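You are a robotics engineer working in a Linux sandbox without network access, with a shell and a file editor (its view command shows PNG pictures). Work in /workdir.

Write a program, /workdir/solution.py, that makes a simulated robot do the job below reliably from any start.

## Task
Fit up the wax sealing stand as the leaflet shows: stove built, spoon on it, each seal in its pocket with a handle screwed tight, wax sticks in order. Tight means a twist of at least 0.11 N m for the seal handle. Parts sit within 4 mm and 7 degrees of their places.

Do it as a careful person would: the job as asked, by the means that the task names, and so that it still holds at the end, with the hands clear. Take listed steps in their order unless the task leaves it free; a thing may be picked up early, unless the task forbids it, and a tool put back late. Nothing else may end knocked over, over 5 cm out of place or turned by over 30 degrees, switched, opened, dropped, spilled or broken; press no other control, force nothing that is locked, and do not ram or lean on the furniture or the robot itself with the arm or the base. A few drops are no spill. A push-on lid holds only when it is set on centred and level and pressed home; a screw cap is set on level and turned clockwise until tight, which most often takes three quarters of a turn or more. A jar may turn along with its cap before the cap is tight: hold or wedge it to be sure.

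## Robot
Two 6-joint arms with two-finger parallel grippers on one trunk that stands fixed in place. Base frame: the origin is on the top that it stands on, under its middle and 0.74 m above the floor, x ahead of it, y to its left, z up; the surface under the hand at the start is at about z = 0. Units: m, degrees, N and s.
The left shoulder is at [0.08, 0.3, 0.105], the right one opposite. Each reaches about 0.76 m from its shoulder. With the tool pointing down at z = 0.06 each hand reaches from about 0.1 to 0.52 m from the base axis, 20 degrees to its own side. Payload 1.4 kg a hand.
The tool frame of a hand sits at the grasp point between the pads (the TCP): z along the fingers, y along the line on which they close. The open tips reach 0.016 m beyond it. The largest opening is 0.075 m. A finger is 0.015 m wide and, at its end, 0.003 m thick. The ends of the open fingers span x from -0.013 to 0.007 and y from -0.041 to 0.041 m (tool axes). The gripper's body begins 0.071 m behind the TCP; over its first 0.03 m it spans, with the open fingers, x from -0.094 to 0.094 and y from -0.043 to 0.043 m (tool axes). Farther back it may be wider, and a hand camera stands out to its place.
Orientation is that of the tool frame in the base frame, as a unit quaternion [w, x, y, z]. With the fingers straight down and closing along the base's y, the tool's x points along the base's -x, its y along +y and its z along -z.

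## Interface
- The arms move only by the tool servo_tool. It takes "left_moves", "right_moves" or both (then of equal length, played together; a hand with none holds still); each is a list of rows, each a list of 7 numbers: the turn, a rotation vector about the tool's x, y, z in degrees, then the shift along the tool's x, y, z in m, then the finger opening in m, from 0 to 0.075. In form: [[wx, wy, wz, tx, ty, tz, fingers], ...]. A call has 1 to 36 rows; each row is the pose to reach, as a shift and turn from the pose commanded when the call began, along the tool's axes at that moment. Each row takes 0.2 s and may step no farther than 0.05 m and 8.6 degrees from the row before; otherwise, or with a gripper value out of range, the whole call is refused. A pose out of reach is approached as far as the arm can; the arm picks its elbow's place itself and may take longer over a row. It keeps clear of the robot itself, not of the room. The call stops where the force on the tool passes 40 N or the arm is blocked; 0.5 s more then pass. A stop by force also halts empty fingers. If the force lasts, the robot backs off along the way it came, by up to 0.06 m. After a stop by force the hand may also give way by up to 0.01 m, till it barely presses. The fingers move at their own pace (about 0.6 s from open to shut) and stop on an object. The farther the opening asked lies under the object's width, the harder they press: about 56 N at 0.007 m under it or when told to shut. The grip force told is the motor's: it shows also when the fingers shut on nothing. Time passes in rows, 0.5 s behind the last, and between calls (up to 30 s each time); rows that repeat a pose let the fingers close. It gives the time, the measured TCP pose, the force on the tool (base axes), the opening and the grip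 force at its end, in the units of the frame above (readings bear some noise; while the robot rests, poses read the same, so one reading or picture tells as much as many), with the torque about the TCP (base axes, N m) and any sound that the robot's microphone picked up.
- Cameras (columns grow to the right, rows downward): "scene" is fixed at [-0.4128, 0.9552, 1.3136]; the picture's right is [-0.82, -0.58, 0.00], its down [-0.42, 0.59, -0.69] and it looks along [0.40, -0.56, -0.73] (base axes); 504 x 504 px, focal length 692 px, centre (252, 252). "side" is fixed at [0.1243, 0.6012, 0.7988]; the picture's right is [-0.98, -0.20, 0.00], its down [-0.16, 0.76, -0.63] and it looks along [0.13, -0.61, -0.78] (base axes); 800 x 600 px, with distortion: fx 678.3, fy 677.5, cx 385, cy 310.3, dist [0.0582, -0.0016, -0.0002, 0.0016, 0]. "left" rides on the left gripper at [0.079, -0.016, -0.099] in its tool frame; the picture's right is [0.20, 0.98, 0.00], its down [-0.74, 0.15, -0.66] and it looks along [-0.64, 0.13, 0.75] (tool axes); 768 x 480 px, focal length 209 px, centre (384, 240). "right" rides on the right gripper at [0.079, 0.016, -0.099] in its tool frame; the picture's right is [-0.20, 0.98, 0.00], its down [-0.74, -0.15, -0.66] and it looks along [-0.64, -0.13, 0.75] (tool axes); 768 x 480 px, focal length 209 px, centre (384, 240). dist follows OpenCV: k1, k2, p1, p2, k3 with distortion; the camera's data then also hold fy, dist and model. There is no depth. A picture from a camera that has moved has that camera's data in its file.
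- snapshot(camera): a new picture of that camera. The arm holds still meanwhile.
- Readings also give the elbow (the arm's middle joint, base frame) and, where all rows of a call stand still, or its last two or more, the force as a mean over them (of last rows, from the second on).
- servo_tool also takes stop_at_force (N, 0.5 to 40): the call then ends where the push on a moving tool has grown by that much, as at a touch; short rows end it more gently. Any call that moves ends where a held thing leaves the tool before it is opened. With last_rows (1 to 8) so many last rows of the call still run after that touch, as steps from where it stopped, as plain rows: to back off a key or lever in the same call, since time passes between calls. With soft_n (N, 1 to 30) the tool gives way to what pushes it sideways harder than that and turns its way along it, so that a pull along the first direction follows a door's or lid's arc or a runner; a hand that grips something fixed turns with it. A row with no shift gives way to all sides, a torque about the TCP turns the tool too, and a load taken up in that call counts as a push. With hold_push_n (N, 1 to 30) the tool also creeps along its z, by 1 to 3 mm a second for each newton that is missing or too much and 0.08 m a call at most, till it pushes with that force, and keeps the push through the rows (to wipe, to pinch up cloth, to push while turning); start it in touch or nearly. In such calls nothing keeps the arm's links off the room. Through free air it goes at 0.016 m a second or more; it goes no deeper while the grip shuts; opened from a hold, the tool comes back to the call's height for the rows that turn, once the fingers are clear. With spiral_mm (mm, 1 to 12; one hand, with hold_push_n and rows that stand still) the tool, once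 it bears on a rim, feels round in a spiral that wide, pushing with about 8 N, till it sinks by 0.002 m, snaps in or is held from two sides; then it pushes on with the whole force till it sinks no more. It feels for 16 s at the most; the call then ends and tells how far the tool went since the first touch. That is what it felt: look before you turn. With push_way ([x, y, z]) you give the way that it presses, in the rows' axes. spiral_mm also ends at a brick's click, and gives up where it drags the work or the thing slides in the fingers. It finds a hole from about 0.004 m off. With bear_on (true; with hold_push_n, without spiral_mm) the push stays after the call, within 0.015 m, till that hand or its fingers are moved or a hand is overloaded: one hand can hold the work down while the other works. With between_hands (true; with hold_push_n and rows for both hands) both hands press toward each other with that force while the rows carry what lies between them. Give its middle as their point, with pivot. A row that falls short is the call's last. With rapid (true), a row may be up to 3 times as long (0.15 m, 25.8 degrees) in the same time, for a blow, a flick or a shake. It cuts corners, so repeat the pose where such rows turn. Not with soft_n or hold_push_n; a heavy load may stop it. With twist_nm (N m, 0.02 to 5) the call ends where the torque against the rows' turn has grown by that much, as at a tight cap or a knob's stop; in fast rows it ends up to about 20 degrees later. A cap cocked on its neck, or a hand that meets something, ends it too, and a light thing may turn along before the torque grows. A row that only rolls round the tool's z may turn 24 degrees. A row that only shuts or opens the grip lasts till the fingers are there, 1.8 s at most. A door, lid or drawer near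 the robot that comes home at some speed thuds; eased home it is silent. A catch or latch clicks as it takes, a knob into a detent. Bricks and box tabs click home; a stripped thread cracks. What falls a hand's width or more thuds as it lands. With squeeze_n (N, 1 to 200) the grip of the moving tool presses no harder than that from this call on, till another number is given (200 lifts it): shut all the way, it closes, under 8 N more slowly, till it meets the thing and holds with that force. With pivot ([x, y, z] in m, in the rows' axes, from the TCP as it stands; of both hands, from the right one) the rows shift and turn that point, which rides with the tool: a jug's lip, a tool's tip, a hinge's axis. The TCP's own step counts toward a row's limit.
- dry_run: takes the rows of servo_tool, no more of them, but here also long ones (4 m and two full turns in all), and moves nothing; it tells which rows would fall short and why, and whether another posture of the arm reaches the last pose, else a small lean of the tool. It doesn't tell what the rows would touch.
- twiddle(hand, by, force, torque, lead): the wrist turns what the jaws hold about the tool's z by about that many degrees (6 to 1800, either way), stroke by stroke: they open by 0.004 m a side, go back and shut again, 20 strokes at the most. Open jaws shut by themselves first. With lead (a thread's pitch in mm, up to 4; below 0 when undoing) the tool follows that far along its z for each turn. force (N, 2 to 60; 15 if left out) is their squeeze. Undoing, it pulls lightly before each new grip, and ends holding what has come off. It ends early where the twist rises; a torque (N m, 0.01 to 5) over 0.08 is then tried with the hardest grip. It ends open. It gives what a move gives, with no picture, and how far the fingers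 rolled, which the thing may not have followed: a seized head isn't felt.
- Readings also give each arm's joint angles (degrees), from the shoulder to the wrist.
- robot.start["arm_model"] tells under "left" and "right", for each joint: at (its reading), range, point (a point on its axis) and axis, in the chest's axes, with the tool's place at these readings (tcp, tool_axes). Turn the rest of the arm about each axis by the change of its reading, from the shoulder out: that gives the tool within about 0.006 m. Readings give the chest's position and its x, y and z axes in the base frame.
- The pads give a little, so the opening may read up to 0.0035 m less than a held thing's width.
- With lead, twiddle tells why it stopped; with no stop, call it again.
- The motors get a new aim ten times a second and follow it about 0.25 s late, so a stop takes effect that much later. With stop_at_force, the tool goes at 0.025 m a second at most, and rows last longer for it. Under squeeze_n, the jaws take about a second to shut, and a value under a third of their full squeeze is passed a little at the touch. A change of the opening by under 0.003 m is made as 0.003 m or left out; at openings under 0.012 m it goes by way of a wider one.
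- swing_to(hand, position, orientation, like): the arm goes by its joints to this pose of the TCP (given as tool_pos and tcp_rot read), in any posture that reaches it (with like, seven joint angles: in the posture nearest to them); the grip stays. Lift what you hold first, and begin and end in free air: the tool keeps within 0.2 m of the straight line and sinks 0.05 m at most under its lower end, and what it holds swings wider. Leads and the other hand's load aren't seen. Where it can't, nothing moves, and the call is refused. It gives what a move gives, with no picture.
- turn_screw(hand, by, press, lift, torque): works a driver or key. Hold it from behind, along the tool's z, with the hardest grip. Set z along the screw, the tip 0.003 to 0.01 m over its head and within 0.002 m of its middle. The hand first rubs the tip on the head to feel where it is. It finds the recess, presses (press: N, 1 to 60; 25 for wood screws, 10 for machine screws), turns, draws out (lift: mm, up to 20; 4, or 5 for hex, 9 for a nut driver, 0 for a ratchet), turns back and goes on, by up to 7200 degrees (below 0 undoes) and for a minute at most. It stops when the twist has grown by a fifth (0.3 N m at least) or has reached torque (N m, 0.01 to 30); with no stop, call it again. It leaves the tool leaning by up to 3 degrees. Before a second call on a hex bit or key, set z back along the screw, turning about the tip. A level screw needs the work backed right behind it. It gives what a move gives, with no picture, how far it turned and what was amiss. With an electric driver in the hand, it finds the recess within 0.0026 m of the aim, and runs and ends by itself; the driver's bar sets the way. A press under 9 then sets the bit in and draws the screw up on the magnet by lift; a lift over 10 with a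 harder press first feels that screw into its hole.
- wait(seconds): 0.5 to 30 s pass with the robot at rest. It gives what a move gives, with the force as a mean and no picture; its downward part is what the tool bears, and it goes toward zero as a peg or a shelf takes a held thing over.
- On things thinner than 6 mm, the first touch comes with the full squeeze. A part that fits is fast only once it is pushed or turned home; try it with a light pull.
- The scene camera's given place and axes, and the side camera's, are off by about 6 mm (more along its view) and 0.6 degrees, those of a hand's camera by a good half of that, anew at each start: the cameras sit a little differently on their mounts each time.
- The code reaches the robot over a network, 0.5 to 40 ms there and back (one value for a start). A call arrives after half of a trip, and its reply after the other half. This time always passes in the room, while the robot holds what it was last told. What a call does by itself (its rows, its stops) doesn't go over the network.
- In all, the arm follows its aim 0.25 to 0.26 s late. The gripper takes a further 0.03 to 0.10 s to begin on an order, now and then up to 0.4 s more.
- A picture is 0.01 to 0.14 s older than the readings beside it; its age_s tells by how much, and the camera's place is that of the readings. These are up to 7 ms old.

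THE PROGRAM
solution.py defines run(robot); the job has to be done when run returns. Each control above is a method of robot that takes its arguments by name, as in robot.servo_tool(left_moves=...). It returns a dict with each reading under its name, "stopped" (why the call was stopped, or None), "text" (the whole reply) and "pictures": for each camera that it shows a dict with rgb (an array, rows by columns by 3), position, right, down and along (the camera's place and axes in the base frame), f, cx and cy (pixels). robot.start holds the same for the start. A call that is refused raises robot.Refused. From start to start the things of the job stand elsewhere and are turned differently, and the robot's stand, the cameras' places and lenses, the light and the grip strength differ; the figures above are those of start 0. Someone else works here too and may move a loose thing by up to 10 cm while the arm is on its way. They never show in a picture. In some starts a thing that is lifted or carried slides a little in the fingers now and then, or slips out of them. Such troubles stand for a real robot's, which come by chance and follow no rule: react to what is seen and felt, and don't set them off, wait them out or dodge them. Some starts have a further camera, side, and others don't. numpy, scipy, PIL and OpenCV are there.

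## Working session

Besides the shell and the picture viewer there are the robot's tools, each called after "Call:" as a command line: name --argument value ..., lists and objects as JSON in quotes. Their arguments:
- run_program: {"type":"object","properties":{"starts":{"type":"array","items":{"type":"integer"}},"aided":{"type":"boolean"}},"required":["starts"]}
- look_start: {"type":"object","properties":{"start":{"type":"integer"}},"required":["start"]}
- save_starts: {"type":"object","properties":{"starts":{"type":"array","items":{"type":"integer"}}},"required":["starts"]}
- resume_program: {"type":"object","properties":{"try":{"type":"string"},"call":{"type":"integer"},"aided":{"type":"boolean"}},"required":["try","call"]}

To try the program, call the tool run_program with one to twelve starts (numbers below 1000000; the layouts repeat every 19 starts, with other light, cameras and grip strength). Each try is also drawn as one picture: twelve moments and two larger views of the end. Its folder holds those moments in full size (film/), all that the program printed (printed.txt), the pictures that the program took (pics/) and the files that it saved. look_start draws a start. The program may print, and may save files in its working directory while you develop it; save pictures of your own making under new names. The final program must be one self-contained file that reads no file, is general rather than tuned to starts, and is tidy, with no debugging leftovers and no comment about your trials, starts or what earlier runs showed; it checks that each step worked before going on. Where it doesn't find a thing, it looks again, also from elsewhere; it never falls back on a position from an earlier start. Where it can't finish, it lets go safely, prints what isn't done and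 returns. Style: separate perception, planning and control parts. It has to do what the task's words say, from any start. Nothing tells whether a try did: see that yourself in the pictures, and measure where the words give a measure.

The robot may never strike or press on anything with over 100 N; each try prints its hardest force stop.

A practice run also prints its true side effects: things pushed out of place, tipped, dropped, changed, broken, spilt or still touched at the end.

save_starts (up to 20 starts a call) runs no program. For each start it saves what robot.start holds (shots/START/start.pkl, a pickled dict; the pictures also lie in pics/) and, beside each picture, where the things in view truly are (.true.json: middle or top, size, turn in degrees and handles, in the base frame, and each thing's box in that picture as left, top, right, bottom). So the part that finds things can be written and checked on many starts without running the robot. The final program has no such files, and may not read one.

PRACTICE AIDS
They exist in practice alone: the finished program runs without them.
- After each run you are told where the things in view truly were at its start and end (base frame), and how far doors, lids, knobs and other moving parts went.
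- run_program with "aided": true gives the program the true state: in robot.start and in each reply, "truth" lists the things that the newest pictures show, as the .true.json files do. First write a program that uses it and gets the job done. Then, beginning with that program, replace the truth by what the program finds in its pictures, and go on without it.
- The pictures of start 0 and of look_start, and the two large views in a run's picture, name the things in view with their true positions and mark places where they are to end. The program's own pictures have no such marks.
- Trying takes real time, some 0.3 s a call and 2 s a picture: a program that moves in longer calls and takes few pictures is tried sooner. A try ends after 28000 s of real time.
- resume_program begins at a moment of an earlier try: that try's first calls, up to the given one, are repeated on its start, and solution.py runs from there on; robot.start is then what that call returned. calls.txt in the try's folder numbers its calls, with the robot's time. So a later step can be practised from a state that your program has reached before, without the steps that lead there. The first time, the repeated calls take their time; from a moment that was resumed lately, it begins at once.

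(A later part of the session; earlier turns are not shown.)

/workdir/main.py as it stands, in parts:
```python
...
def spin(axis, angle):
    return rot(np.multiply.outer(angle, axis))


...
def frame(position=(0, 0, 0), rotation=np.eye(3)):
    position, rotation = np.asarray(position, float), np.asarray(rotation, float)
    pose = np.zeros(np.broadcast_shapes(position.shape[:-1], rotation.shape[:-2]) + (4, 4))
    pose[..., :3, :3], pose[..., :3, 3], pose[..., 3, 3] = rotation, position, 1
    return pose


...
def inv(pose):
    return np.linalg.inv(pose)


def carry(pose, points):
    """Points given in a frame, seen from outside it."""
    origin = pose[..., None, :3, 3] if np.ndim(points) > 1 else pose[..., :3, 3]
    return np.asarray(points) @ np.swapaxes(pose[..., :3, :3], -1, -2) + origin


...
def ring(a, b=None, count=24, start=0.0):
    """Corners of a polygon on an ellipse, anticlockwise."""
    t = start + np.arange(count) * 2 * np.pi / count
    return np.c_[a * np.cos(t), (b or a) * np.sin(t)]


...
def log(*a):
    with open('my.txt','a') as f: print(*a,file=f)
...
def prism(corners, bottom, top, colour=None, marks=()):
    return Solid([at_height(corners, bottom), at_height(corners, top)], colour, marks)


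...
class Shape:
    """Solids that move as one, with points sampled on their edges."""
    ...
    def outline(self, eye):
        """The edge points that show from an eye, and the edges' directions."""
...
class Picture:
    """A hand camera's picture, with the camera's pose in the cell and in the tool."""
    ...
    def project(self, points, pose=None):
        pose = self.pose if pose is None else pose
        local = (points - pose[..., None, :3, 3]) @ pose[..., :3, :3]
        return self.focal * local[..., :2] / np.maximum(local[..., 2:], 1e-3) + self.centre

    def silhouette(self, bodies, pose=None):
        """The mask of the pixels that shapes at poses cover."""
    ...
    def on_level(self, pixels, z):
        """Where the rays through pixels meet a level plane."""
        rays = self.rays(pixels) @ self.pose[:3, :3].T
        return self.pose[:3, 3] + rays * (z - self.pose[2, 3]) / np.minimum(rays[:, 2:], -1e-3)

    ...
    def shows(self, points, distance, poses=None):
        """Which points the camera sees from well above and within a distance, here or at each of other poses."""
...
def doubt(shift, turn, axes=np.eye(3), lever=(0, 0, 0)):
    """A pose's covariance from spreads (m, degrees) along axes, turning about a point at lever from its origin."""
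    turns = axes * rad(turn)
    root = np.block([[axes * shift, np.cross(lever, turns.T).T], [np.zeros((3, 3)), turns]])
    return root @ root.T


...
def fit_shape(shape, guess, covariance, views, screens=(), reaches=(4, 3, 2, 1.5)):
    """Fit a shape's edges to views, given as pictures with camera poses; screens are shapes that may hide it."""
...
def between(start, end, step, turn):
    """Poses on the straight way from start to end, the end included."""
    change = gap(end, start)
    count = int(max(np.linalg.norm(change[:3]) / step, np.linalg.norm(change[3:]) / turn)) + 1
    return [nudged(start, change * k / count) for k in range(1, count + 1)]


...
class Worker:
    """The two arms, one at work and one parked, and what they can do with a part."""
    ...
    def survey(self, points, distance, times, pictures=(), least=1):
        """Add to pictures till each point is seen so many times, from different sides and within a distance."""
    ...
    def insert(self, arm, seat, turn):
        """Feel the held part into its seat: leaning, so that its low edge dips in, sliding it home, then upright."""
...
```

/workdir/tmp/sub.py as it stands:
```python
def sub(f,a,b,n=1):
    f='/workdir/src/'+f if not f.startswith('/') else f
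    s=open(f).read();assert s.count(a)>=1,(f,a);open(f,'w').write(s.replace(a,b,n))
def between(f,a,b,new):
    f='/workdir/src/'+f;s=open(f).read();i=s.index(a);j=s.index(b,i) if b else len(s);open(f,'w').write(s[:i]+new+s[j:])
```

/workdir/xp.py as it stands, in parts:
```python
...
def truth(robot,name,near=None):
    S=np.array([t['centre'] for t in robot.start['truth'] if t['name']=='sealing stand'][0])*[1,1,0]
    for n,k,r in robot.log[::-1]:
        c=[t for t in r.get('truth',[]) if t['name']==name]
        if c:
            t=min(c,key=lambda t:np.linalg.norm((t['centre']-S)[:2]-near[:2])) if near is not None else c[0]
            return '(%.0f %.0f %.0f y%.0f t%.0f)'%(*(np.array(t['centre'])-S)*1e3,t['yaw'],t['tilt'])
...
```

Call:
run_program --starts '[24,28,29,31,33,37,27,22]' --aided true

```text
start 24: the program ran to its end; ended at 127 s after 57 calls; force stops 0; side effects: none; picture: runs/017_start24/film.png
truly, at the start (base frame, m): tea light middle [0.21, 0.222, 0.016], turned 115.0 degrees; stove leg middle [0.377, 0.14, 0.044], turned -90.0 degrees; stove leg middle [0.422, 0.14, 0.044], turned -90.0 degrees; stove leg middle [0.467, 0.14, 0.044], turned -90.0 degrees; stove plate middle [0.19, -0.011, 0.013], turned 125.0 degrees; melting spoon middle [0.226, 0.116, 0.015], turned 1.0 degrees; square seal middle [0.414, -0.245, 0.023], turned 16.0 degrees; hexagon seal middle [0.494, -0.279, 0.023], turned 153.0 degrees; oval seal middle [0.297, -0.13, 0.023], turned 157.0 degrees; sealing wax stick middle [0.422, 0.205, 0.054], turned -90.0 degrees; sealing wax stick middle [0.467, 0.205, 0.054], turned -90.0 degrees; sealing wax stick middle [0.377, 0.205, 0.054], turned -90.0 degrees; seal handle middle [0.536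, -0.306, 0.015], turned -137.0 degrees; seal handle middle [0.558, -0.355, 0.011], turned -145.0 degrees; seal handle middle [0.339, -0.421, 0.02], turned 72.0 degrees; sealing stand middle [0.407, -0.06, 0.051], turned -90.0 degrees
truly, at the end (base frame, m): tea light middle [0.21, 0.222, 0.016], turned 115.0 degrees; stove leg middle [0.377, 0.14, 0.044], turned -90.0 degrees; stove leg middle [0.422, 0.14, 0.044], turned -90.0 degrees; stove leg middle [0.467, 0.14, 0.044], turned -90.0 degrees; stove plate middle [0.19, -0.011, 0.013], turned 125.0 degrees; melting spoon middle [0.226, 0.116, 0.015], turned 1.0 degrees; square seal middle [0.414, -0.245, 0.023], turned 16.0 degrees; hexagon seal middle [0.494, -0.279, 0.023], turned 153.0 degrees; oval seal middle [0.297, -0.13, 0.023], turned 157.0 degrees; sealing wax stick middle [0.422, 0.205, 0.054], turned -90.0 degrees; sealing wax stick middle [0.467, 0.205, 0.054], turned -90.0 degrees; sealing wax stick middle [0.377, 0.205, 0.054], turned -90.0 degrees; seal handle middle [0.536, -0.306, 0.015], turned -137.0 degrees; seal handle middle [0.558, -0.355, 0.011], turned -145.0 degrees; seal handle middle [0.339, -0.421, 0.02], turned 72.0 degrees; blue work board middle [0.347, -0.06, 0.013], turned -90.0 degrees

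start 28: the program ran to its end; ended at 126 s after 61 calls; force stops 0; side effects: none; picture: runs/017_start28/film.png
truly, at the start (base frame, m): tea light middle [0.147, 0.243, 0.016], turned -114.0 degrees; stove leg middle [0.327, 0.19, 0.044], turned -90.0 degrees; stove leg middle [0.372, 0.19, 0.044], turned -90.0 degrees; stove leg middle [0.417, 0.19, 0.044], turned -90.0 degrees; stove plate middle [0.118, 0.109, 0.009], turned -122.0 degrees; melting spoon middle [0.185, -0.062, 0.016], turned -2.0 degrees; square seal middle [0.378, -0.191, 0.023], turned -91.0 degrees; hexagon seal middle [0.441, -0.221, 0.023], turned 80.0 degrees; oval seal middle [0.275, -0.216, 0.023], turned 56.0 degrees; sealing wax stick middle [0.372, 0.255, 0.054], turned -90.0 degrees; sealing wax stick middle [0.417, 0.255, 0.054], turned -90.0 degrees; sealing wax stick middle [0.327, 0.255, 0.054], turned -90.0 degrees; seal handle middle [0.322, -0.247, 0.02], turned -82.0 degrees; seal handle middle [0.341, -0.328, 0.02], turned -29.0 degrees; seal handle middle [0.41, -0.317, 0.02], turned -55.0 degrees; sealing stand middle [0.357, -0.01, 0.051], turned -90.0 degrees
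truly, at the end (base frame, m): tea light middle [0.147, 0.243, 0.016], turned -114.0 degrees; stove leg middle [0.327, 0.19, 0.044], turned -90.0 degrees; stove leg middle [0.372, 0.19, 0.044], turned -90.0 degrees; stove leg middle [0.417, 0.19, 0.044], turned -90.0 degrees; stove plate middle [0.118, 0.109, 0.009], turned -122.0 degrees; melting spoon middle [0.185, -0.062, 0.016], turned -2.0 degrees; square seal middle [0.378, -0.191, 0.023], turned -91.0 degrees; hexagon seal middle [0.441, -0.221, 0.023], turned 80.0 degrees; oval seal middle [0.275, -0.216, 0.023], turned 56.0 degrees; sealing wax stick middle [0.372, 0.255, 0.054], turned -90.0 degrees; sealing wax stick middle [0.417, 0.255, 0.054], turned -90.0 degrees; sealing wax stick middle [0.327, 0.255, 0.054], turned -90.0 degrees; seal handle middle [0.322, -0.247, 0.02], turned -82.0 degrees; seal handle middle [0.341, -0.328, 0.02], turned -29.0 degrees; seal handle middle [0.41, -0.317, 0.02], turned -55.0 degrees; blue work board middle [0.297, -0.01, 0.013], turned -90.0 degrees

start 29: the program ran to its end; ended at 128 s after 60 calls; force stops 0; side effects: none; picture: runs/017_start29/film.png
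truly, at the start (base frame, m): tea light middle [0.3, 0.31, 0.016], turned 28.0 degrees; stove leg middle [0.377, 0.19, 0.044], turned -90.0 degrees; stove leg middle [0.422, 0.19, 0.044], turned -90.0 degrees; stove leg middle [0.467, 0.19, 0.044], turned -90.0 degrees; stove plate middle [0.169, -0.06, 0.01], turned 143.0 degrees; melting spoon middle [0.186, 0.163, 0.013], turned 42.0 degrees; square seal middle [0.325, -0.227, 0.023], turned -40.0 degrees; hexagon seal middle [0.463, -0.18, 0.023], turned -165.0 degrees; oval seal middle [0.303, -0.151, 0.023], turned 73.0 degrees; sealing wax stick middle [0.418, 0.255, 0.054], turned -90.0 degrees; sealing wax stick middle [0.467, 0.255, 0.054], turned -90.0 degrees; sealing wax stick middle [0.377, 0.255, 0.054], turned -90.0 degrees; seal handle middle [0.354, -0.336, 0.02], turned -57.0 degrees; seal handle middle [0.461, -0.31, 0.02], turned 28.0 degrees; seal handle middle [0.515, -0.334, 0.018], turned -40.0 degrees; sealing stand middle [0.407, -0.01, 0.051], turned -90.0 degrees
truly, at the end (base frame, m): tea light middle [0.3, 0.31, 0.016], turned 28.0 degrees; stove leg middle [0.377, 0.19, 0.044], turned -90.0 degrees; stove leg middle [0.422, 0.19, 0.044], turned -90.0 degrees; stove leg middle [0.467, 0.19, 0.044], turned -90.0 degrees; stove plate middle [0.169, -0.06, 0.01], turned 143.0 degrees; melting spoon middle [0.186, 0.163, 0.013], turned 42.0 degrees; square seal middle [0.325, -0.227, 0.023], turned -40.0 degrees; hexagon seal middle [0.463, -0.18, 0.023], turned -165.0 degrees; oval seal middle [0.303, -0.151, 0.023], turned 73.0 degrees; sealing wax stick middle [0.418, 0.255, 0.054], turned -90.0 degrees; sealing wax stick middle [0.467, 0.255, 0.054], turned -90.0 degrees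; sealing wax stick middle [0.377, 0.255, 0.054], turned -90.0 degrees; seal handle middle [0.354, -0.336, 0.02], turned -57.0 degrees; seal handle middle [0.461, -0.31, 0.02], turned 28.0 degrees; seal handle middle [0.515, -0.334, 0.018], turned -40.0 degrees; blue work board middle [0.347, -0.01, 0.013], turned -90.0 degrees

start 31: the program ran to its end; ended at 130 s after 56 calls; force stops 0; side effects: none; picture: runs/017_start31/film.png
truly, at the start (base frame, m): tea light middle [0.23, 0.063, 0.016], turned 25.0 degrees; stove leg middle [0.327, 0.09, 0.044], turned -90.0 degrees; stove leg middle [0.372, 0.09, 0.044], turned -90.0 degrees; stove leg middle [0.417, 0.09, 0.044], turned -90.0 degrees; stove plate middle [0.123, 0.011, 0.011], turned -161.0 degrees; melting spoon middle [0.17, 0.17, 0.016], turned 65.0 degrees; square seal middle [0.325, -0.277, 0.023], turned -177.0 degrees; hexagon seal middle [0.417, -0.31, 0.023], turned -90.0 degrees; oval seal middle [0.274, -0.298, 0.023], turned -155.0 degrees; sealing wax stick middle [0.372, 0.155, 0.054], turned -90.0 degrees; sealing wax stick middle [0.417, 0.155, 0.054], turned -90.0 degrees; sealing wax stick middle [0.327, 0.155, 0.054], turned -90.0 degrees; seal handle middle [0.344, -0.37, 0.021], turned -152.0 degrees; seal handle middle [0.346, -0.451, 0.021], turned 7.0 degrees; seal handle middle [0.47, -0.359, 0.015], turned -136.0 degrees; sealing stand middle [0.357, -0.11, 0.051], turned -90.0 degrees
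truly, at the end (base frame, m): tea light middle [0.23, 0.063, 0.016], turned 25.0 degrees; stove leg middle [0.327, 0.09, 0.044], turned -90.0 degrees; stove leg middle [0.372, 0.09, 0.044], turned -90.0 degrees; stove leg middle [0.417, 0.09, 0.044], turned -90.0 degrees; stove plate middle [0.123, 0.011, 0.011], turned -161.0 degrees; melting spoon middle [0.17, 0.17, 0.016], turned 65.0 degrees; square seal middle [0.325, -0.277, 0.023], turned -177.0 degrees; hexagon seal middle [0.417, -0.31, 0.023], turned -90.0 degrees; oval seal middle [0.274, -0.298, 0.023], turned -155.0 degrees; sealing wax stick middle [0.372, 0.155, 0.054], turned -90.0 degrees; sealing wax stick middle [0.417, 0.155, 0.054], turned -90.0 degrees; sealing wax stick middle [0.327, 0.155, 0.054], turned -90.0 degrees; seal handle middle [0.344, -0.37, 0.021], turned -152.0 degrees; seal handle middle [0.346, -0.451, 0.021], turned 7.0 degrees; seal handle middle [0.47, -0.359, 0.015], turned -136.0 degrees; blue work board middle [0.297, -0.11, 0.013], turned -90.0 degrees

start 33: the program ran to its end; ended at 120 s after 53 calls; force stops 0; side effects: none; picture: runs/017_start33/film.png
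truly, at the start (base frame, m): tea light middle [0.176, 0.056, 0.014], turned 31.0 degrees; stove leg middle [0.377, 0.14, 0.044], turned -90.0 degrees; stove leg middle [0.422, 0.14, 0.044], turned -90.0 degrees; stove leg middle [0.467, 0.14, 0.044], turned -90.0 degrees; stove plate middle [0.245, -0.291, 0.013], turned -123.0 degrees; melting spoon middle [0.173, -0.123, 0.007], turned -94.0 degrees; square seal middle [0.325, -0.267, 0.023], turned -104.0 degrees; hexagon seal middle [0.298, -0.219, 0.023], turned -88.0 degrees; oval seal middle [0.481, -0.283, 0.023], turned 63.0 degrees; sealing wax stick middle [0.422, 0.205, 0.054], turned -90.0 degrees; sealing wax stick middle [0.467, 0.205, 0.054], turned -90.0 degrees; sealing wax stick middle [0.377, 0.205, 0.054], turned -90.0 degrees; seal handle middle [0.315, -0.363, 0.02], turned -158.0 degrees; seal handle middle [0.312, -0.421, 0.02], turned -79.0 degrees; seal handle middle [0.467, -0.391, 0.02], turned -63.0 degrees; sealing stand middle [0.407, -0.06, 0.051], turned -90.0 degrees
truly, at the end (base frame, m): tea light middle [0.176, 0.056, 0.014], turned 31.0 degrees; stove leg middle [0.377, 0.14, 0.044], turned -90.0 degrees; stove leg middle [0.422, 0.14, 0.044], turned -90.0 degrees; stove leg middle [0.467, 0.14, 0.044], turned -90.0 degrees; stove plate middle [0.245, -0.291, 0.013], turned -123.0 degrees; melting spoon middle [0.173, -0.123, 0.007], turned -94.0 degrees; square seal middle [0.325, -0.267, 0.023], turned -104.0 degrees; hexagon seal middle [0.298, -0.219, 0.023], turned -88.0 degrees; oval seal middle [0.481, -0.283, 0.023], turned 63.0 degrees; sealing wax stick middle [0.422, 0.205, 0.054], turned -90.0 degrees; sealing wax stick middle [0.467, 0.205, 0.054], turned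 -90.0 degrees; sealing wax stick middle [0.377, 0.205, 0.054], turned -90.0 degrees; seal handle middle [0.315, -0.363, 0.02], turned -158.0 degrees; seal handle middle [0.312, -0.421, 0.02], turned -79.0 degrees; seal handle middle [0.467, -0.391, 0.02], turned -63.0 degrees; blue work board middle [0.347, -0.06, 0.013], turned -90.0 degrees

start 37: the program ran to its end; ended at 125 s after 56 calls; force stops 0; side effects: none; picture: runs/017_start37/film.png
truly, at the start (base frame, m): tea light middle [0.184, 0.077, 0.016], turned 176.0 degrees; stove leg middle [0.377, 0.24, 0.044], turned -90.0 degrees; stove leg middle [0.422, 0.24, 0.044], turned -90.0 degrees; stove leg middle [0.467, 0.24, 0.044], turned -90.0 degrees; stove plate middle [0.282, 0.004, 0.013], turned -77.0 degrees; melting spoon middle [0.191, 0.244, 0.012], turned -167.0 degrees; square seal middle [0.308, -0.094, 0.023], turned 3.0 degrees; hexagon seal middle [0.448, -0.163, 0.023], turned -76.0 degrees; oval seal middle [0.322, -0.139, 0.023], turned -81.0 degrees; sealing wax stick middle [0.422, 0.305, 0.054], turned -90.0 degrees; sealing wax stick middle [0.467, 0.305, 0.054], turned -90.0 degrees; sealing wax stick middle [0.377, 0.305, 0.054], turned -90.0 degrees; seal handle middle [0.405, -0.332, 0.018], turned -92.0 degrees; seal handle middle [0.402, -0.265, 0.02], turned -6.0 degrees; seal handle middle [0.333, -0.291, 0.02], turned 29.0 degrees; sealing stand middle [0.407, 0.04, 0.051], turned -90.0 degrees
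truly, at the end (base frame, m): tea light middle [0.184, 0.077, 0.016], turned 176.0 degrees; stove leg middle [0.377, 0.24, 0.044], turned -90.0 degrees; stove leg middle [0.422, 0.24, 0.044], turned -90.0 degrees; stove leg middle [0.467, 0.24, 0.044], turned -90.0 degrees; stove plate middle [0.282, 0.004, 0.013], turned -77.0 degrees; melting spoon middle [0.191, 0.244, 0.012], turned -167.0 degrees; square seal middle [0.308, -0.094, 0.023], turned 3.0 degrees; hexagon seal middle [0.448, -0.163, 0.023], turned -76.0 degrees; oval seal middle [0.322, -0.139, 0.023], turned -81.0 degrees; sealing wax stick middle [0.422, 0.305, 0.054], turned -90.0 degrees; sealing wax stick middle [0.467, 0.305, 0.054], turned -90.0 degrees; sealing wax stick middle [0.377, 0.305, 0.054], turned -90.0 degrees; seal handle middle [0.405, -0.332, 0.018], turned -92.0 degrees; seal handle middle [0.402, -0.265, 0.02], turned -6.0 degrees; seal handle middle [0.333, -0.291, 0.02], turned 29.0 degrees; blue work board middle [0.347, 0.04, 0.013], turned -90.0 degrees

start 27: the program ran to its end; ended at 115 s after 60 calls; force stops 0; side effects: none; picture: runs/017_start27/film.png
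truly, at the start (base frame, m): tea light middle [0.217, 0.158, 0.016], turned 147.0 degrees; stove leg middle [0.377, 0.24, 0.044], turned -90.0 degrees; stove leg middle [0.422, 0.24, 0.044], turned -90.0 degrees; stove leg middle [0.467, 0.24, 0.044], turned -90.0 degrees; stove plate middle [0.199, 0.059, 0.013], turned -166.0 degrees; melting spoon middle [0.181, -0.072, 0.012], turned -72.0 degrees; square seal middle [0.318, -0.175, 0.023], turned -141.0 degrees; hexagon seal middle [0.294, -0.09, 0.023], turned 122.0 degrees; oval seal middle [0.487, -0.151, 0.023], turned -149.0 degrees; sealing wax stick middle [0.422, 0.305, 0.054], turned -90.0 degrees; sealing wax stick middle [0.467, 0.305, 0.054], turned -90.0 degrees; sealing wax stick middle [0.377, 0.305, 0.054], turned -90.0 degrees; seal handle middle [0.49, -0.293, 0.02], turned -8.0 degrees; seal handle middle [0.335, -0.223, 0.021], turned 27.0 degrees; seal handle middle [0.424, -0.186, 0.021], turned 9.0 degrees; sealing stand middle [0.407, 0.04, 0.051], turned -90.0 degrees
truly, at the end (base frame, m): tea light middle [0.217, 0.158, 0.016], turned 147.0 degrees; stove leg middle [0.377, 0.24, 0.044], turned -90.0 degrees; stove leg middle [0.422, 0.24, 0.044], turned -90.0 degrees; stove leg middle [0.467, 0.24, 0.044], turned -90.0 degrees; stove plate middle [0.199, 0.059, 0.013], turned -166.0 degrees; melting spoon middle [0.181, -0.072, 0.012], turned -72.0 degrees; square seal middle [0.318, -0.175, 0.023], turned -141.0 degrees; hexagon seal middle [0.294, -0.09, 0.023], turned 122.0 degrees; oval seal middle [0.487, -0.151, 0.023], turned -149.0 degrees; sealing wax stick middle [0.422, 0.305, 0.054], turned -90.0 degrees; sealing wax stick middle [0.467, 0.305, 0.054], turned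 -90.0 degrees; sealing wax stick middle [0.377, 0.305, 0.054], turned -90.0 degrees; seal handle middle [0.49, -0.293, 0.02], turned -8.0 degrees; seal handle middle [0.335, -0.223, 0.021], turned 27.0 degrees; seal handle middle [0.424, -0.186, 0.021], turned 9.0 degrees; blue work board middle [0.347, 0.04, 0.013], turned -90.0 degrees

start 22: the program ran to its end; ended at 112 s after 51 calls; force stops 0; side effects: none; picture: runs/017_start22/film.png
truly, at the start (base frame, m): tea light middle [0.183, 0.124, 0.016], turned -130.0 degrees; stove leg middle [0.377, 0.14, 0.044], turned -90.0 degrees; stove leg middle [0.422, 0.14, 0.044], turned -90.0 degrees; stove leg middle [0.467, 0.14, 0.044], turned -90.0 degrees; stove plate middle [0.192, -0.142, 0.013], turned 26.0 degrees; melting spoon middle [0.26, -0.118, 0.016], turned 91.0 degrees; square seal middle [0.501, -0.282, 0.023], turned 92.0 degrees; hexagon seal middle [0.311, -0.078, 0.023], turned -174.0 degrees; oval seal middle [0.3, -0.208, 0.023], turned -24.0 degrees; sealing wax stick middle [0.422, 0.205, 0.054], turned -90.0 degrees; sealing wax stick middle [0.467, 0.205, 0.054], turned -90.0 degrees; sealing wax stick middle [0.377, 0.205, 0.054], turned -90.0 degrees; seal handle middle [0.422, -0.315, 0.021], turned 167.0 degrees; seal handle middle [0.407, -0.395, 0.021], turned 33.0 degrees; seal handle middle [0.341, -0.411, 0.02], turned -68.0 degrees; sealing stand middle [0.407, -0.06, 0.051], turned -90.0 degrees
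truly, at the end (base frame, m): tea light middle [0.183, 0.124, 0.016], turned -130.0 degrees; stove leg middle [0.377, 0.14, 0.044], turned -90.0 degrees; stove leg middle [0.422, 0.14, 0.044], turned -90.0 degrees; stove leg middle [0.467, 0.14, 0.044], turned -90.0 degrees; stove plate middle [0.192, -0.142, 0.013], turned 26.0 degrees; melting spoon middle [0.26, -0.118, 0.016], turned 91.0 degrees; square seal middle [0.501, -0.282, 0.023], turned 92.0 degrees; hexagon seal middle [0.311, -0.078, 0.023], turned -174.0 degrees; oval seal middle [0.3, -0.208, 0.023], turned -24.0 degrees; sealing wax stick middle [0.422, 0.205, 0.054], turned -90.0 degrees; sealing wax stick middle [0.467, 0.205, 0.054], turned -90.0 degrees; sealing wax stick middle [0.377, 0.205, 0.054], turned -90.0 degrees; seal handle middle [0.422, -0.315, 0.021], turned 167.0 degrees; seal handle middle [0.407, -0.395, 0.021], turned 33.0 degrees; seal handle middle [0.341, -0.411, 0.02], turned -68.0 degrees; blue work board middle [0.347, -0.06, 0.013], turned -90.0 degrees
```

```bash
cd /workdir; for d in runs/017*; do echo $d; cat $d/my.txt | tail -8; done
```

```text
runs/017_start22
survey 16
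close 22 9 [2 2 2 2 2 2 3 2 2] 0
runs/017_start24
survey 16
close 24 9 [2 2 3 2 2 2 3 2 2] 0
runs/017_start27
survey 16
close 25 9 [2 5 2 3 4 2 2 2 3] 0
runs/017_start28
survey 18
close 25 9 [2 2 2 2 2 3 2 2 2] 0
runs/017_start29
survey 17
close 25 9 [2 2 2 2 2 3 2 3 2] 1
runs/017_start31
survey 17
close 24 9 [3 2 2 3 2 3 3 2 2] 1
runs/017_start33
survey 16
close 23 9 [2 2 2 3 2 2 3 2 3] 0
runs/017_start37
survey 16
close 24 9 [2 2 2 4 2 2 2 4 3] 0
```

```bash
cd /workdir
cat > ds2.py <<'E'
import sys,pickle,glob,json
sys.path.insert(0,'/workdir')
from main import *
import main
main.log=lambda *a:print(*a)
def load(run,sel=None):
    d=glob.glob(f'/workdir/runs/{run}*')[0];L=pickle.load(open(d+'/log.pkl','rb'));M=pickle.load(open(d+'/pics.pkl','rb'))
    files=[f for f in sorted(glob.glob(d+'/pics/*.png'),key=lambda f:int(f.split('/')[-1].split('_')[0])) if '/000_' not in f]
    snaps=[i for i,l in enumerate(L) if l[0]=='snapshot'];assert len(files)==len(snaps),(len(files),len(snaps));F=dict(zip(snaps,files));P=[]
    for n,m in enumerate(M):
        if sel is not None and n not in sel: continue
        data=dict(L[m['call']][2]['pictures'][m['side']]);data['rgb']=cv2.imread(F[m['call']])[...,::-1]
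        p=Picture(data,m['mount'],m['opening']);p.pose,p.located,p.meta,p.file,p.n=m['pose'],m['located'],m,F[m['call']],n;P.append(p)
    T={}
    for n,k,r in L:
        for t in r.get('truth',[]): T.setdefault((t['name'],)+tuple(np.round(np.array(t['centre'][:2])/.01)),t)
    S=[np.array(t['centre'])*[1,1,0] for t in T.values() if t['name']=='sealing stand']
    return P,[dict(t,centre=np.array(t['centre'])-S[0]) for t in T.values()] if S else []
RUNS=['017_start%d'%i for i in (22,24,27,28,29,31,33,37)]
def crop(p,c,size=60,zoom=3,draw=()):
    u=p.project(np.array([c]))[0];A=np.array([[zoom,0,size*zoom/2-zoom*u[0]],[0,zoom,size*zoom/2-zoom*u[1]]])
    im=cv2.warpAffine(np.clip(p.rgb,0,255).astype(np.uint8)[...,::-1].copy(),A,(int(size*zoom),)*2,flags=cv2.INTER_CUBIC)
    for shape,pose,col in draw:
        pts,_=shape.outline(carry(inv(pose),p.pose[:3,3]))
        for q in p.project(carry(pose,pts))@A[:,:2].T+A[:,2]: cv2.circle(im,tuple(np.round(q).astype(int)),0,col,-1)
    return im
def grid(ims,cols,out):
    ims=list(ims)+[0*ims[0]]*(-len(ims)%cols);cv2.imwrite(out,np.vstack([np.hstack(ims[i:i+cols]) for i in range(0,len(ims),cols)]))
E
cat > tmp/v1.py <<'E'
from ds2 import *
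ims=[]
for r in RUNS:
    P,T=load(r);P=[p for p in P if p.located]
    for name in ['tea light','stove plate','melting spoon','square seal','hexagon seal','oval seal','seal handle']:
        for t in [t for t in T if t['name']==name][:3]:
            c=t['centre'];ps=[p for p in P if p.shows(c[None],.31)[0]]
            sz={'melting spoon':170,'seal handle':120,'stove plate':120}.get(name,80)
            ims.append(crop(ps[-1],c,sz,160/sz))
grid(ims,9,'tmp/m.png')
E
PYTHONPATH=. python tmp/v1.py
```

```text
Traceback (most recent call last):
  File "/workdir/tmp/v1.py", line 1, in <module>
    from ds2 import *
  File "/workdir/ds2.py", line 3, in <module>
    from main import *
  File "/workdir/main.py", line 13, in <module>
    import cv2
ModuleNotFoundError: No module named 'cv2'
```

View /workdir/tmp/m.png

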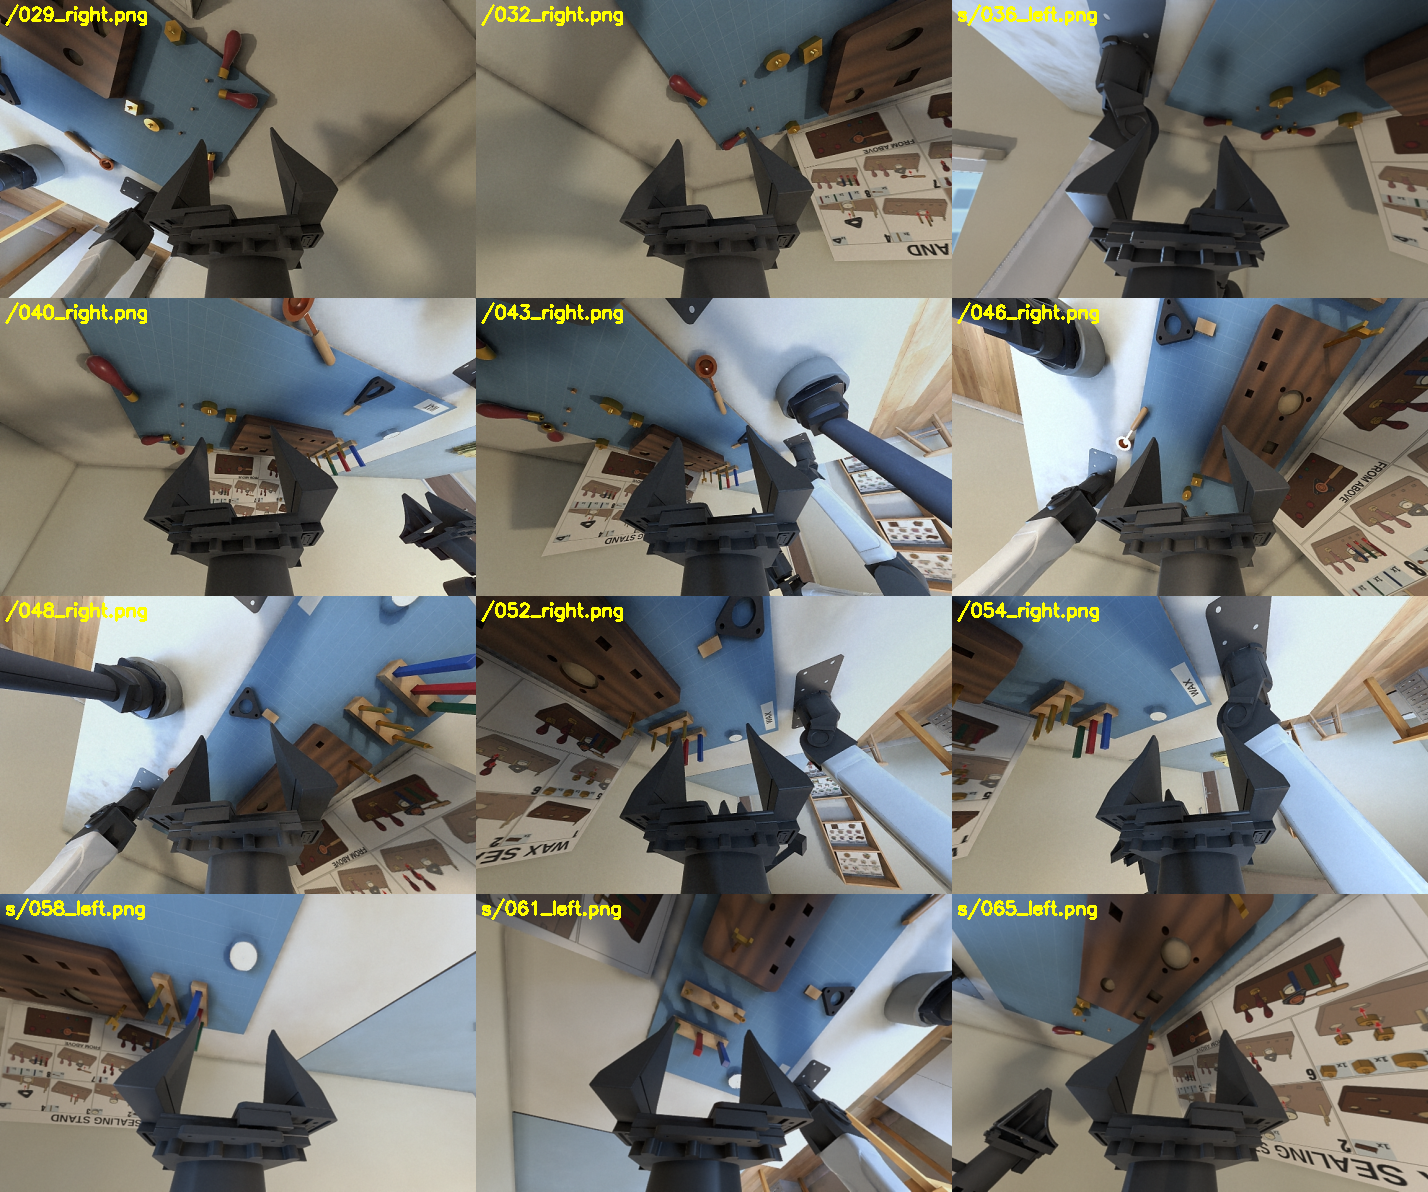

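```bash
cd /workdir; printf '#!/bin/sh\nOMP_NUM_THREADS=1 PYTHONPATH=/workdir:/workdir/tmp:$PYTHONPATH exec python "$@"\n' > py; chmod +x py; ./py tmp/v1.py && echo ok
```

```text
ok
```

View /workdir/tmp/m.png

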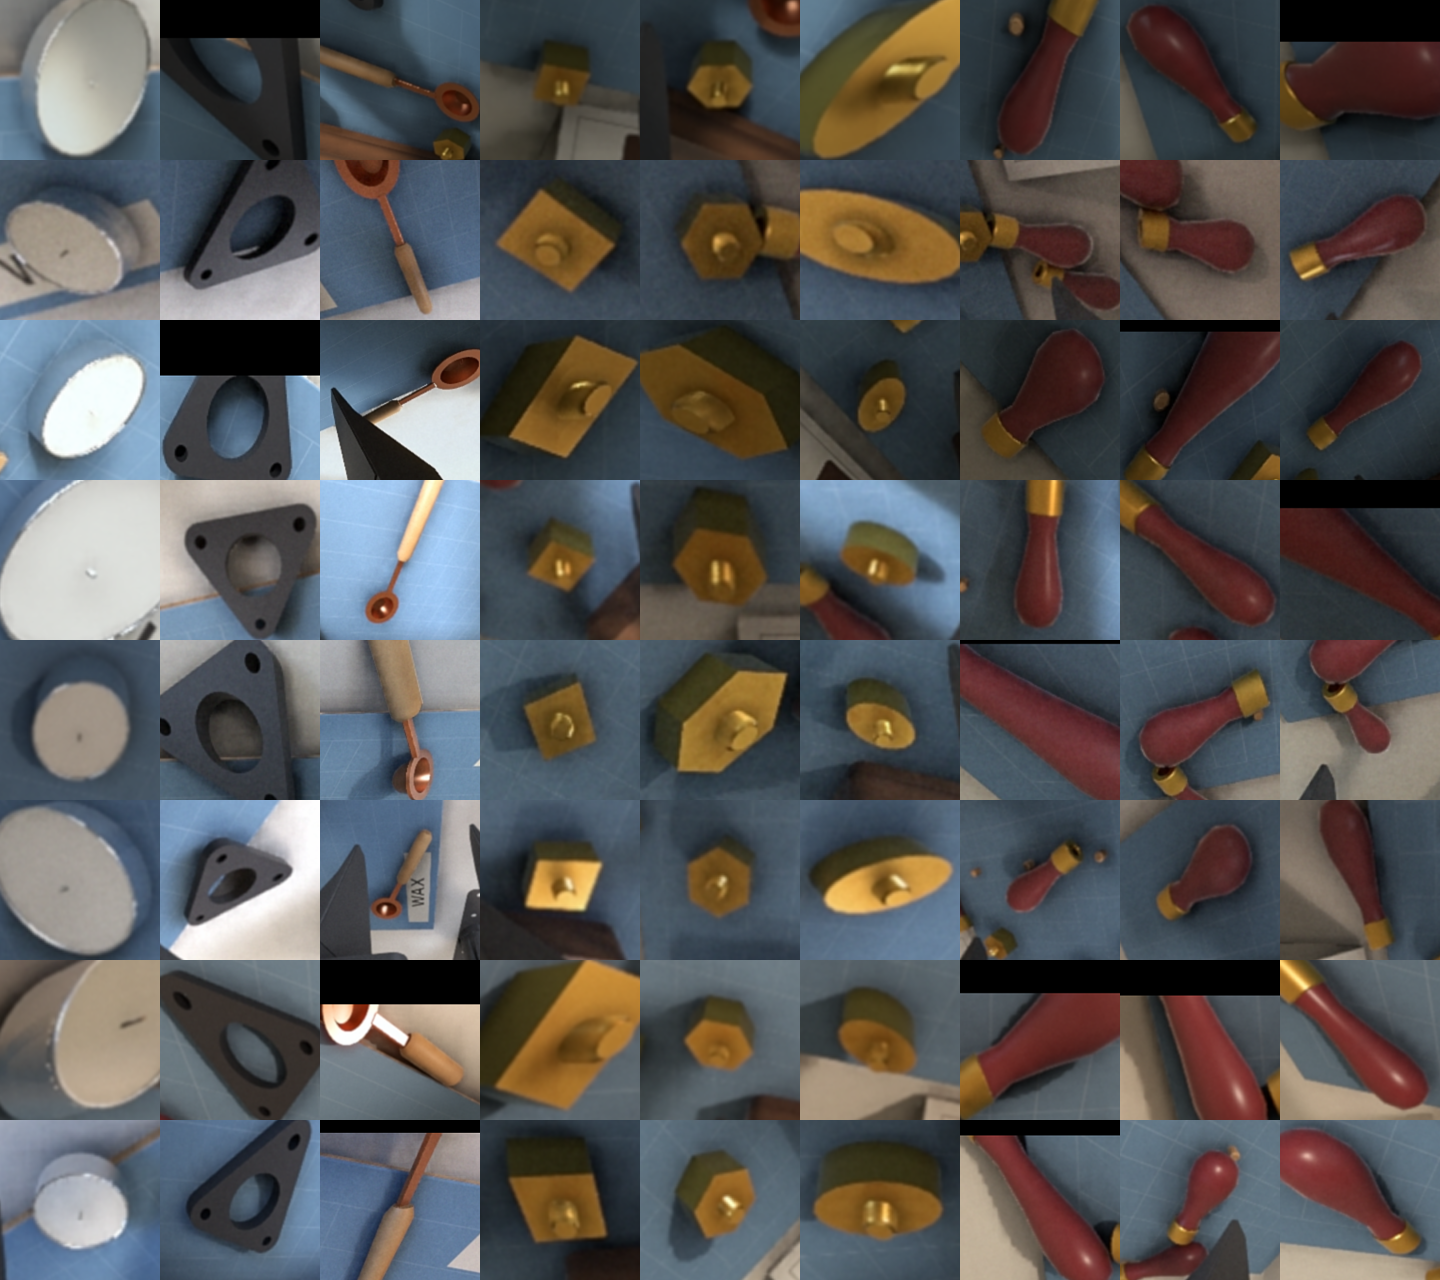

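```bash
cd /workdir; cat > tmp/gt.py <<'E'
"""ground-truth poses for the survey dataset: truth centre + search over rotation"""
from ds2 import *
K={'tea light':TEA_LIGHT,'stove plate':PLATE,'seal handle':HANDLE,'melting spoon':SPOON,'stove leg':LEG,'sealing wax stick':STICKS['red'],**{k.name:k for k in SEALS.values()}}
out={};rs=np.random.default_rng(0)
for r in RUNS[int(sys.argv[1])::2]:
    P,T=load(r);P=[p for p in P if p.located];res=[]
    for t in T:
        if t['name'] not in K: continue
        k=K[t['name']];c=t['centre']
        if any(k2[-5:]==k.name[-5:] and np.linalg.norm(c2-c)<.01 for k2,c2,_,_ in res): continue
        if 'stick' in k.name: k=STICKS[['blue','red','green'][int(round((c[0]+.03)/.045))]]
        ps=sorted([p for p in P if p.shows(c[None],.33)[0]],key=lambda p:np.linalg.norm(p.pose[:3,3]-c))[:3];V=[(p,p.pose) for p in ps]
        yaw=rad(t['yaw']+{'hexagon seal':30,'oval seal':90}.get(t['name'],0));tl=rad(t['tilt'])
        if k is HANDLE: Rs=[spin(Z,a)@spin(Y,tl) for a in rad(np.arange(0,360,10))]
        elif tl>.02: Rs=[rot(tl*spin(Z,a)@X)@spin(Z,yaw) for a in rad(np.arange(0,360,20))]
        else: Rs=[spin(Z,yaw+a) for a in (rad([0,30,60,90]) if k is PLATE else [0])]
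        if k is PLATE and tl>.02: Rs=[R@spin(Z,a) for R in Rs for a in rad([0,30,60,90])]
        fits=[fit_shape(k.shape,frame(c-R@k.middle,R),doubt([.001]*3,[2,2,5],lever=R@k.middle),V,reaches=(4,2)) for R in Rs]
        f=max(fits,key=lambda f:f.support);f=fit_shape(k.shape,f.pose,doubt([.001]*3,[3,3,5],lever=f.pose[:3,:3]@k.middle),V)
        res.append((k.name,c,f.pose,f.support))
    print(r,' '.join('%s %.2f'%(n[:4],s) for n,c,p,s in res),flush=True);out[r]=res
pickle.dump(out,open('tmp/gt%s.pkl'%sys.argv[1],'wb'))
E
(./py tmp/gt.py 0 & ./py tmp/gt.py 1; wait)
cat >> ds2.py <<'E'
KINDS={k.name:k for k in [TEA_LIGHT,PLATE,HANDLE,SPOON,LEG,*SEALS.values(),*STICKS.values()]}
def gt(): return {**pickle.load(open('/workdir/tmp/gt0.pkl','rb')),**pickle.load(open('/workdir/tmp/gt1.pkl','rb'))}
E
cat > tmp/col.py <<'E'
from ds2 import *
G=gt();S={}
for r in RUNS:
    P,T=load(r)
    for p in P:
        if not p.located: continue
        bodies=[(KINDS[n].shape,q) for n,c,q,s in G[r]];allm=p.silhouette(bodies+[(STAND_SHAPE,np.eye(4))])
        pix=np.mgrid[0:768:2,0:480:2].reshape(2,-1).T;w=p.on_level(pix,.009);ok=(p.free[pix[:,1],pix[:,0]]>0)&(np.linalg.norm(w-p.pose[:3,3],axis=1)<.33)
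        bare=ok&(cv2.dilate(allm,np.ones((9,9)))[pix[:,1],pix[:,0]]==0);rgb=p.rgb[pix[:,1],pix[:,0]]
        inb=((w[:,:2]<BOARD[0]-.01)&(w[:,:2]>BOARD[2]+.01)).all(1);outb=((w[:,:2]>BOARD[0]+.01)|(w[:,:2]<BOARD[2]-.01)).any(1)&(w[:,0]>-.27)&((w[:,0]<.12)|(np.abs(w[:,1])>.33))&(np.abs(w[:,1])<.48)
        if (bare&inb).sum()<500: continue
        ref=np.median(rgb[bare&inb],0);S.setdefault('ref',[]).append(np.r_[ref,ref][None])
        def add(n,m):
            if m.sum(): v=rgb[m][::max(1,m.sum()//300)];S.setdefault(n,[]).append(np.c_[v,np.tile(ref,(len(v),1))])
        add('board',bare&inb&(w[:,1]<.09));add('table',bare&outb)
        add('stand',ok&(cv2.erode(p.silhouette([(Shape(STAND_SHAPE.solids[0]),np.eye(4))]),np.ones((7,7)))[pix[:,1],pix[:,0]]>0))
        for n,c,q,s in G[r]:
            if not p.shows(c[None],.31)[0]: continue
            for so in KINDS[n].shape.solids:
                if n=='stove plate': m=p.silhouette([(Shape(so),q)])&(1-p.silhouette([(Shape(prism(ring(.015),0,.008)),q)]))
                elif n=='tea light': m=p.silhouette([(Shape(prism(ring(.018),.014,.0148)),q)])
                else: m=p.silhouette([(Shape(so),q)])
                add(so.colour+('_leg' if 'leg' in n else ''),ok&(cv2.erode(m,np.ones((5,5)))[pix[:,1],pix[:,0]]>0))
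S={k:np.vstack(v) for k,v in S.items()};pickle.dump(S,open('tmp/col.pkl','wb'))
np.set_printoptions(precision=2)
im=np.full((700,1400,3),255,np.uint8);C={'board':(255,150,50),'table':(180,180,180),'stand':(30,60,110),'brass':(0,200,230),'brass_leg':(0,150,150),'maroon':(60,0,140),'copper':(0,100,255),'beech':(130,180,220),'black':(0,0,0),'white':(200,0,200),'red':(0,0,255),'green':(0,180,0),'blue':(255,0,0),'ref':(0,255,0)}
for k,v in S.items():
    L=np.log(v+6);a=L[:,:3];b=L[:,3:];n=a-b
    print(k,len(v),'raw r-g,b-g',np.percentile(a[:,0]-a[:,1],[5,50,95]),np.percentile(a[:,2]-a[:,1],[5,50,95]),'norm',np.percentile(n[:,0]-n[:,1],[5,50,95]),np.percentile(n[:,2]-n[:,1],[5,50,95]),'lum',np.percentile(n[:,1],[5,50,95]))
    for j,f in enumerate((a,n)):
        for u in f[::max(1,len(f)//1200)]: cv2.circle(im,(int(700*j+250+(u[0]-u[1])*260),int(250-(u[2]-u[1])*260)),1,C[k],-1)
cv2.imwrite('tmp/m.png',im)
E
./py tmp/col.py
```

```text
017_start24 tea  0.52 stov 0.50 stov 0.56 stov 0.55 stov 0.75 melt 0.12 squa 0.72 hexa 0.65 oval 0.69 red  0.58 gree 0.69 blue 0.46 seal 0.56 seal 0.58 seal 0.59
017_start22 tea  0.58 stov 0.52 stov 0.52 stov 0.44 stov 0.70 melt 0.14 squa 0.67 hexa 0.70 oval 0.73 red  0.55 gree 0.41 blue 0.49 seal 0.63 seal 0.68 seal 0.57
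017_start27 tea  0.57 stov 0.49 stov 0.53 stov 0.51 stov 0.68 melt 0.16 squa 0.75 hexa 0.70 oval 0.73 red  0.52 gree 0.51 blue 0.58 seal 0.62 seal 0.71 seal 0.68
017_start28 tea  0.40 stov 0.52 stov 0.54 stov 0.56 stov 0.80 melt 0.16 squa 0.67 hexa 0.66 oval 0.68 red  0.61 gree 0.54 blue 0.49 seal 0.63 seal 0.63 seal 0.60
017_start29 tea  0.63 stov 0.53 stov 0.53 stov 0.42 stov 0.76 melt 0.17 squa 0.72 hexa 0.74 oval 0.75 red  0.55 gree 0.53 blue 0.59 seal 0.62 seal 0.58 seal 0.63
017_start31 tea  0.73 stov 0.56 stov 0.56 stov 0.60 stov 0.77 melt 0.20 squa 0.69 hexa 0.64 oval 0.72 red  0.55 gree 0.56 blue 0.61 seal 0.56 seal 0.62 seal 0.62
017_start33 tea  0.67 stov 0.59 stov 0.58 stov 0.46 stov 0.76 melt 0.22 squa 0.67 hexa 0.68 oval 0.76 red  0.66 gree 0.63 blue 0.53 seal 0.67 seal 0.56 seal 0.64
017_start37 tea  0.58 stov 0.55 stov 0.56 stov 0.47 stov 0.86 melt 0.15 squa 0.73 hexa 0.70 oval 0.73 red  0.56 gree 0.51 blue 0.53 seal 0.57 seal 0.74 seal 0.72
ref 190 raw r-g,b-g [-0.24 -0.2  -0.11] [0.05 0.14 0.2 ] norm [0. 0. 0.] [0. 0. 0.] lum [0. 0. 0.]
board 53486 raw r-g,b-g [-0.26 -0.2  -0.1 ] [0.05 0.14 0.23] norm [-0.04 -0.    0.04] [-0.04  0.    0.06] lum [-0.59 -0.03  0.27]
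table 46517 raw r-g,b-g [-0.03  0.04  0.13] [-0.17 -0.06  0.03] norm [0.18 0.24 0.29] [-0.28 -0.2  -0.11] lum [-0.14  0.42  0.75]
stand 47294 raw r-g,b-g [0.18 0.3  0.4 ] [-0.36 -0.23 -0.05] norm [0.37 0.49 0.59] [-0.49 -0.37 -0.19] lum [-1.33 -0.66 -0.19]
brass_leg 5909 raw r-g,b-g [0.11 0.32 0.51] [-1.07 -0.74 -0.3 ] norm [0.3  0.5  0.67] [-1.2  -0.87 -0.45] lum [-0.71 -0.39  0.13]
blue 5213 raw r-g,b-g [-0.55 -0.36  0.19] [-0.21  0.59  0.7 ] norm [-0.34 -0.15  0.39] [-0.37  0.43  0.54] lum [-0.94 -0.51 -0.02]
brass 47143 raw r-g,b-g [0.03 0.31 0.42] [-1.02 -0.83 -0.26] norm [0.22 0.5  0.6 ] [-1.15 -0.96 -0.38] lum [-0.81 -0.15  0.36]
copper 13048 raw r-g,b-g [-0.23  0.17  0.34] [-0.43 -0.22  0.22] norm [-0.01  0.38  0.51] [-0.54 -0.38  0.03] lum [-0.76 -0.    0.57]
beech 6561 raw r-g,b-g [-0.23  0.45  0.98] [-0.75 -0.29  0.21] norm [-0.01  0.66  1.17] [-0.9  -0.44  0.04] lum [-1.39 -0.42  0.56]
black 11105 raw r-g,b-g [-0.07  0.01  0.11] [-0.06  0.05  0.13] norm [0.14 0.22 0.27] [-0.17 -0.11 -0.03] lum [-1.46 -0.67 -0.19]
maroon 36053 raw r-g,b-g [0.41 0.71 0.84] [-0.13 -0.04  0.07] norm [0.59 0.89 1.01] [-0.24 -0.15 -0.05] lum [-1.17 -0.79 -0.38]
white 10284 raw r-g,b-g [-0.03  0.02  0.1 ] [-0.16 -0.05  0.02] norm [0.2  0.24 0.27] [-0.25 -0.22 -0.15] lum [0.19 0.5  0.79]
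red 4437 raw r-g,b-g [0.46 1.14 1.38] [-0.29 -0.01  0.13] norm [0.67 1.34 1.59] [-0.41 -0.14  0.04] lum [-1.31 -0.98 -0.31]
green 4189 raw r-g,b-g [-0.86 -0.58  0.79] [-0.45 -0.33 -0.05] norm [-0.64 -0.4   0.97] [-0.54 -0.49 -0.18] lum [-1.11 -0.51 -0.1 ]
```

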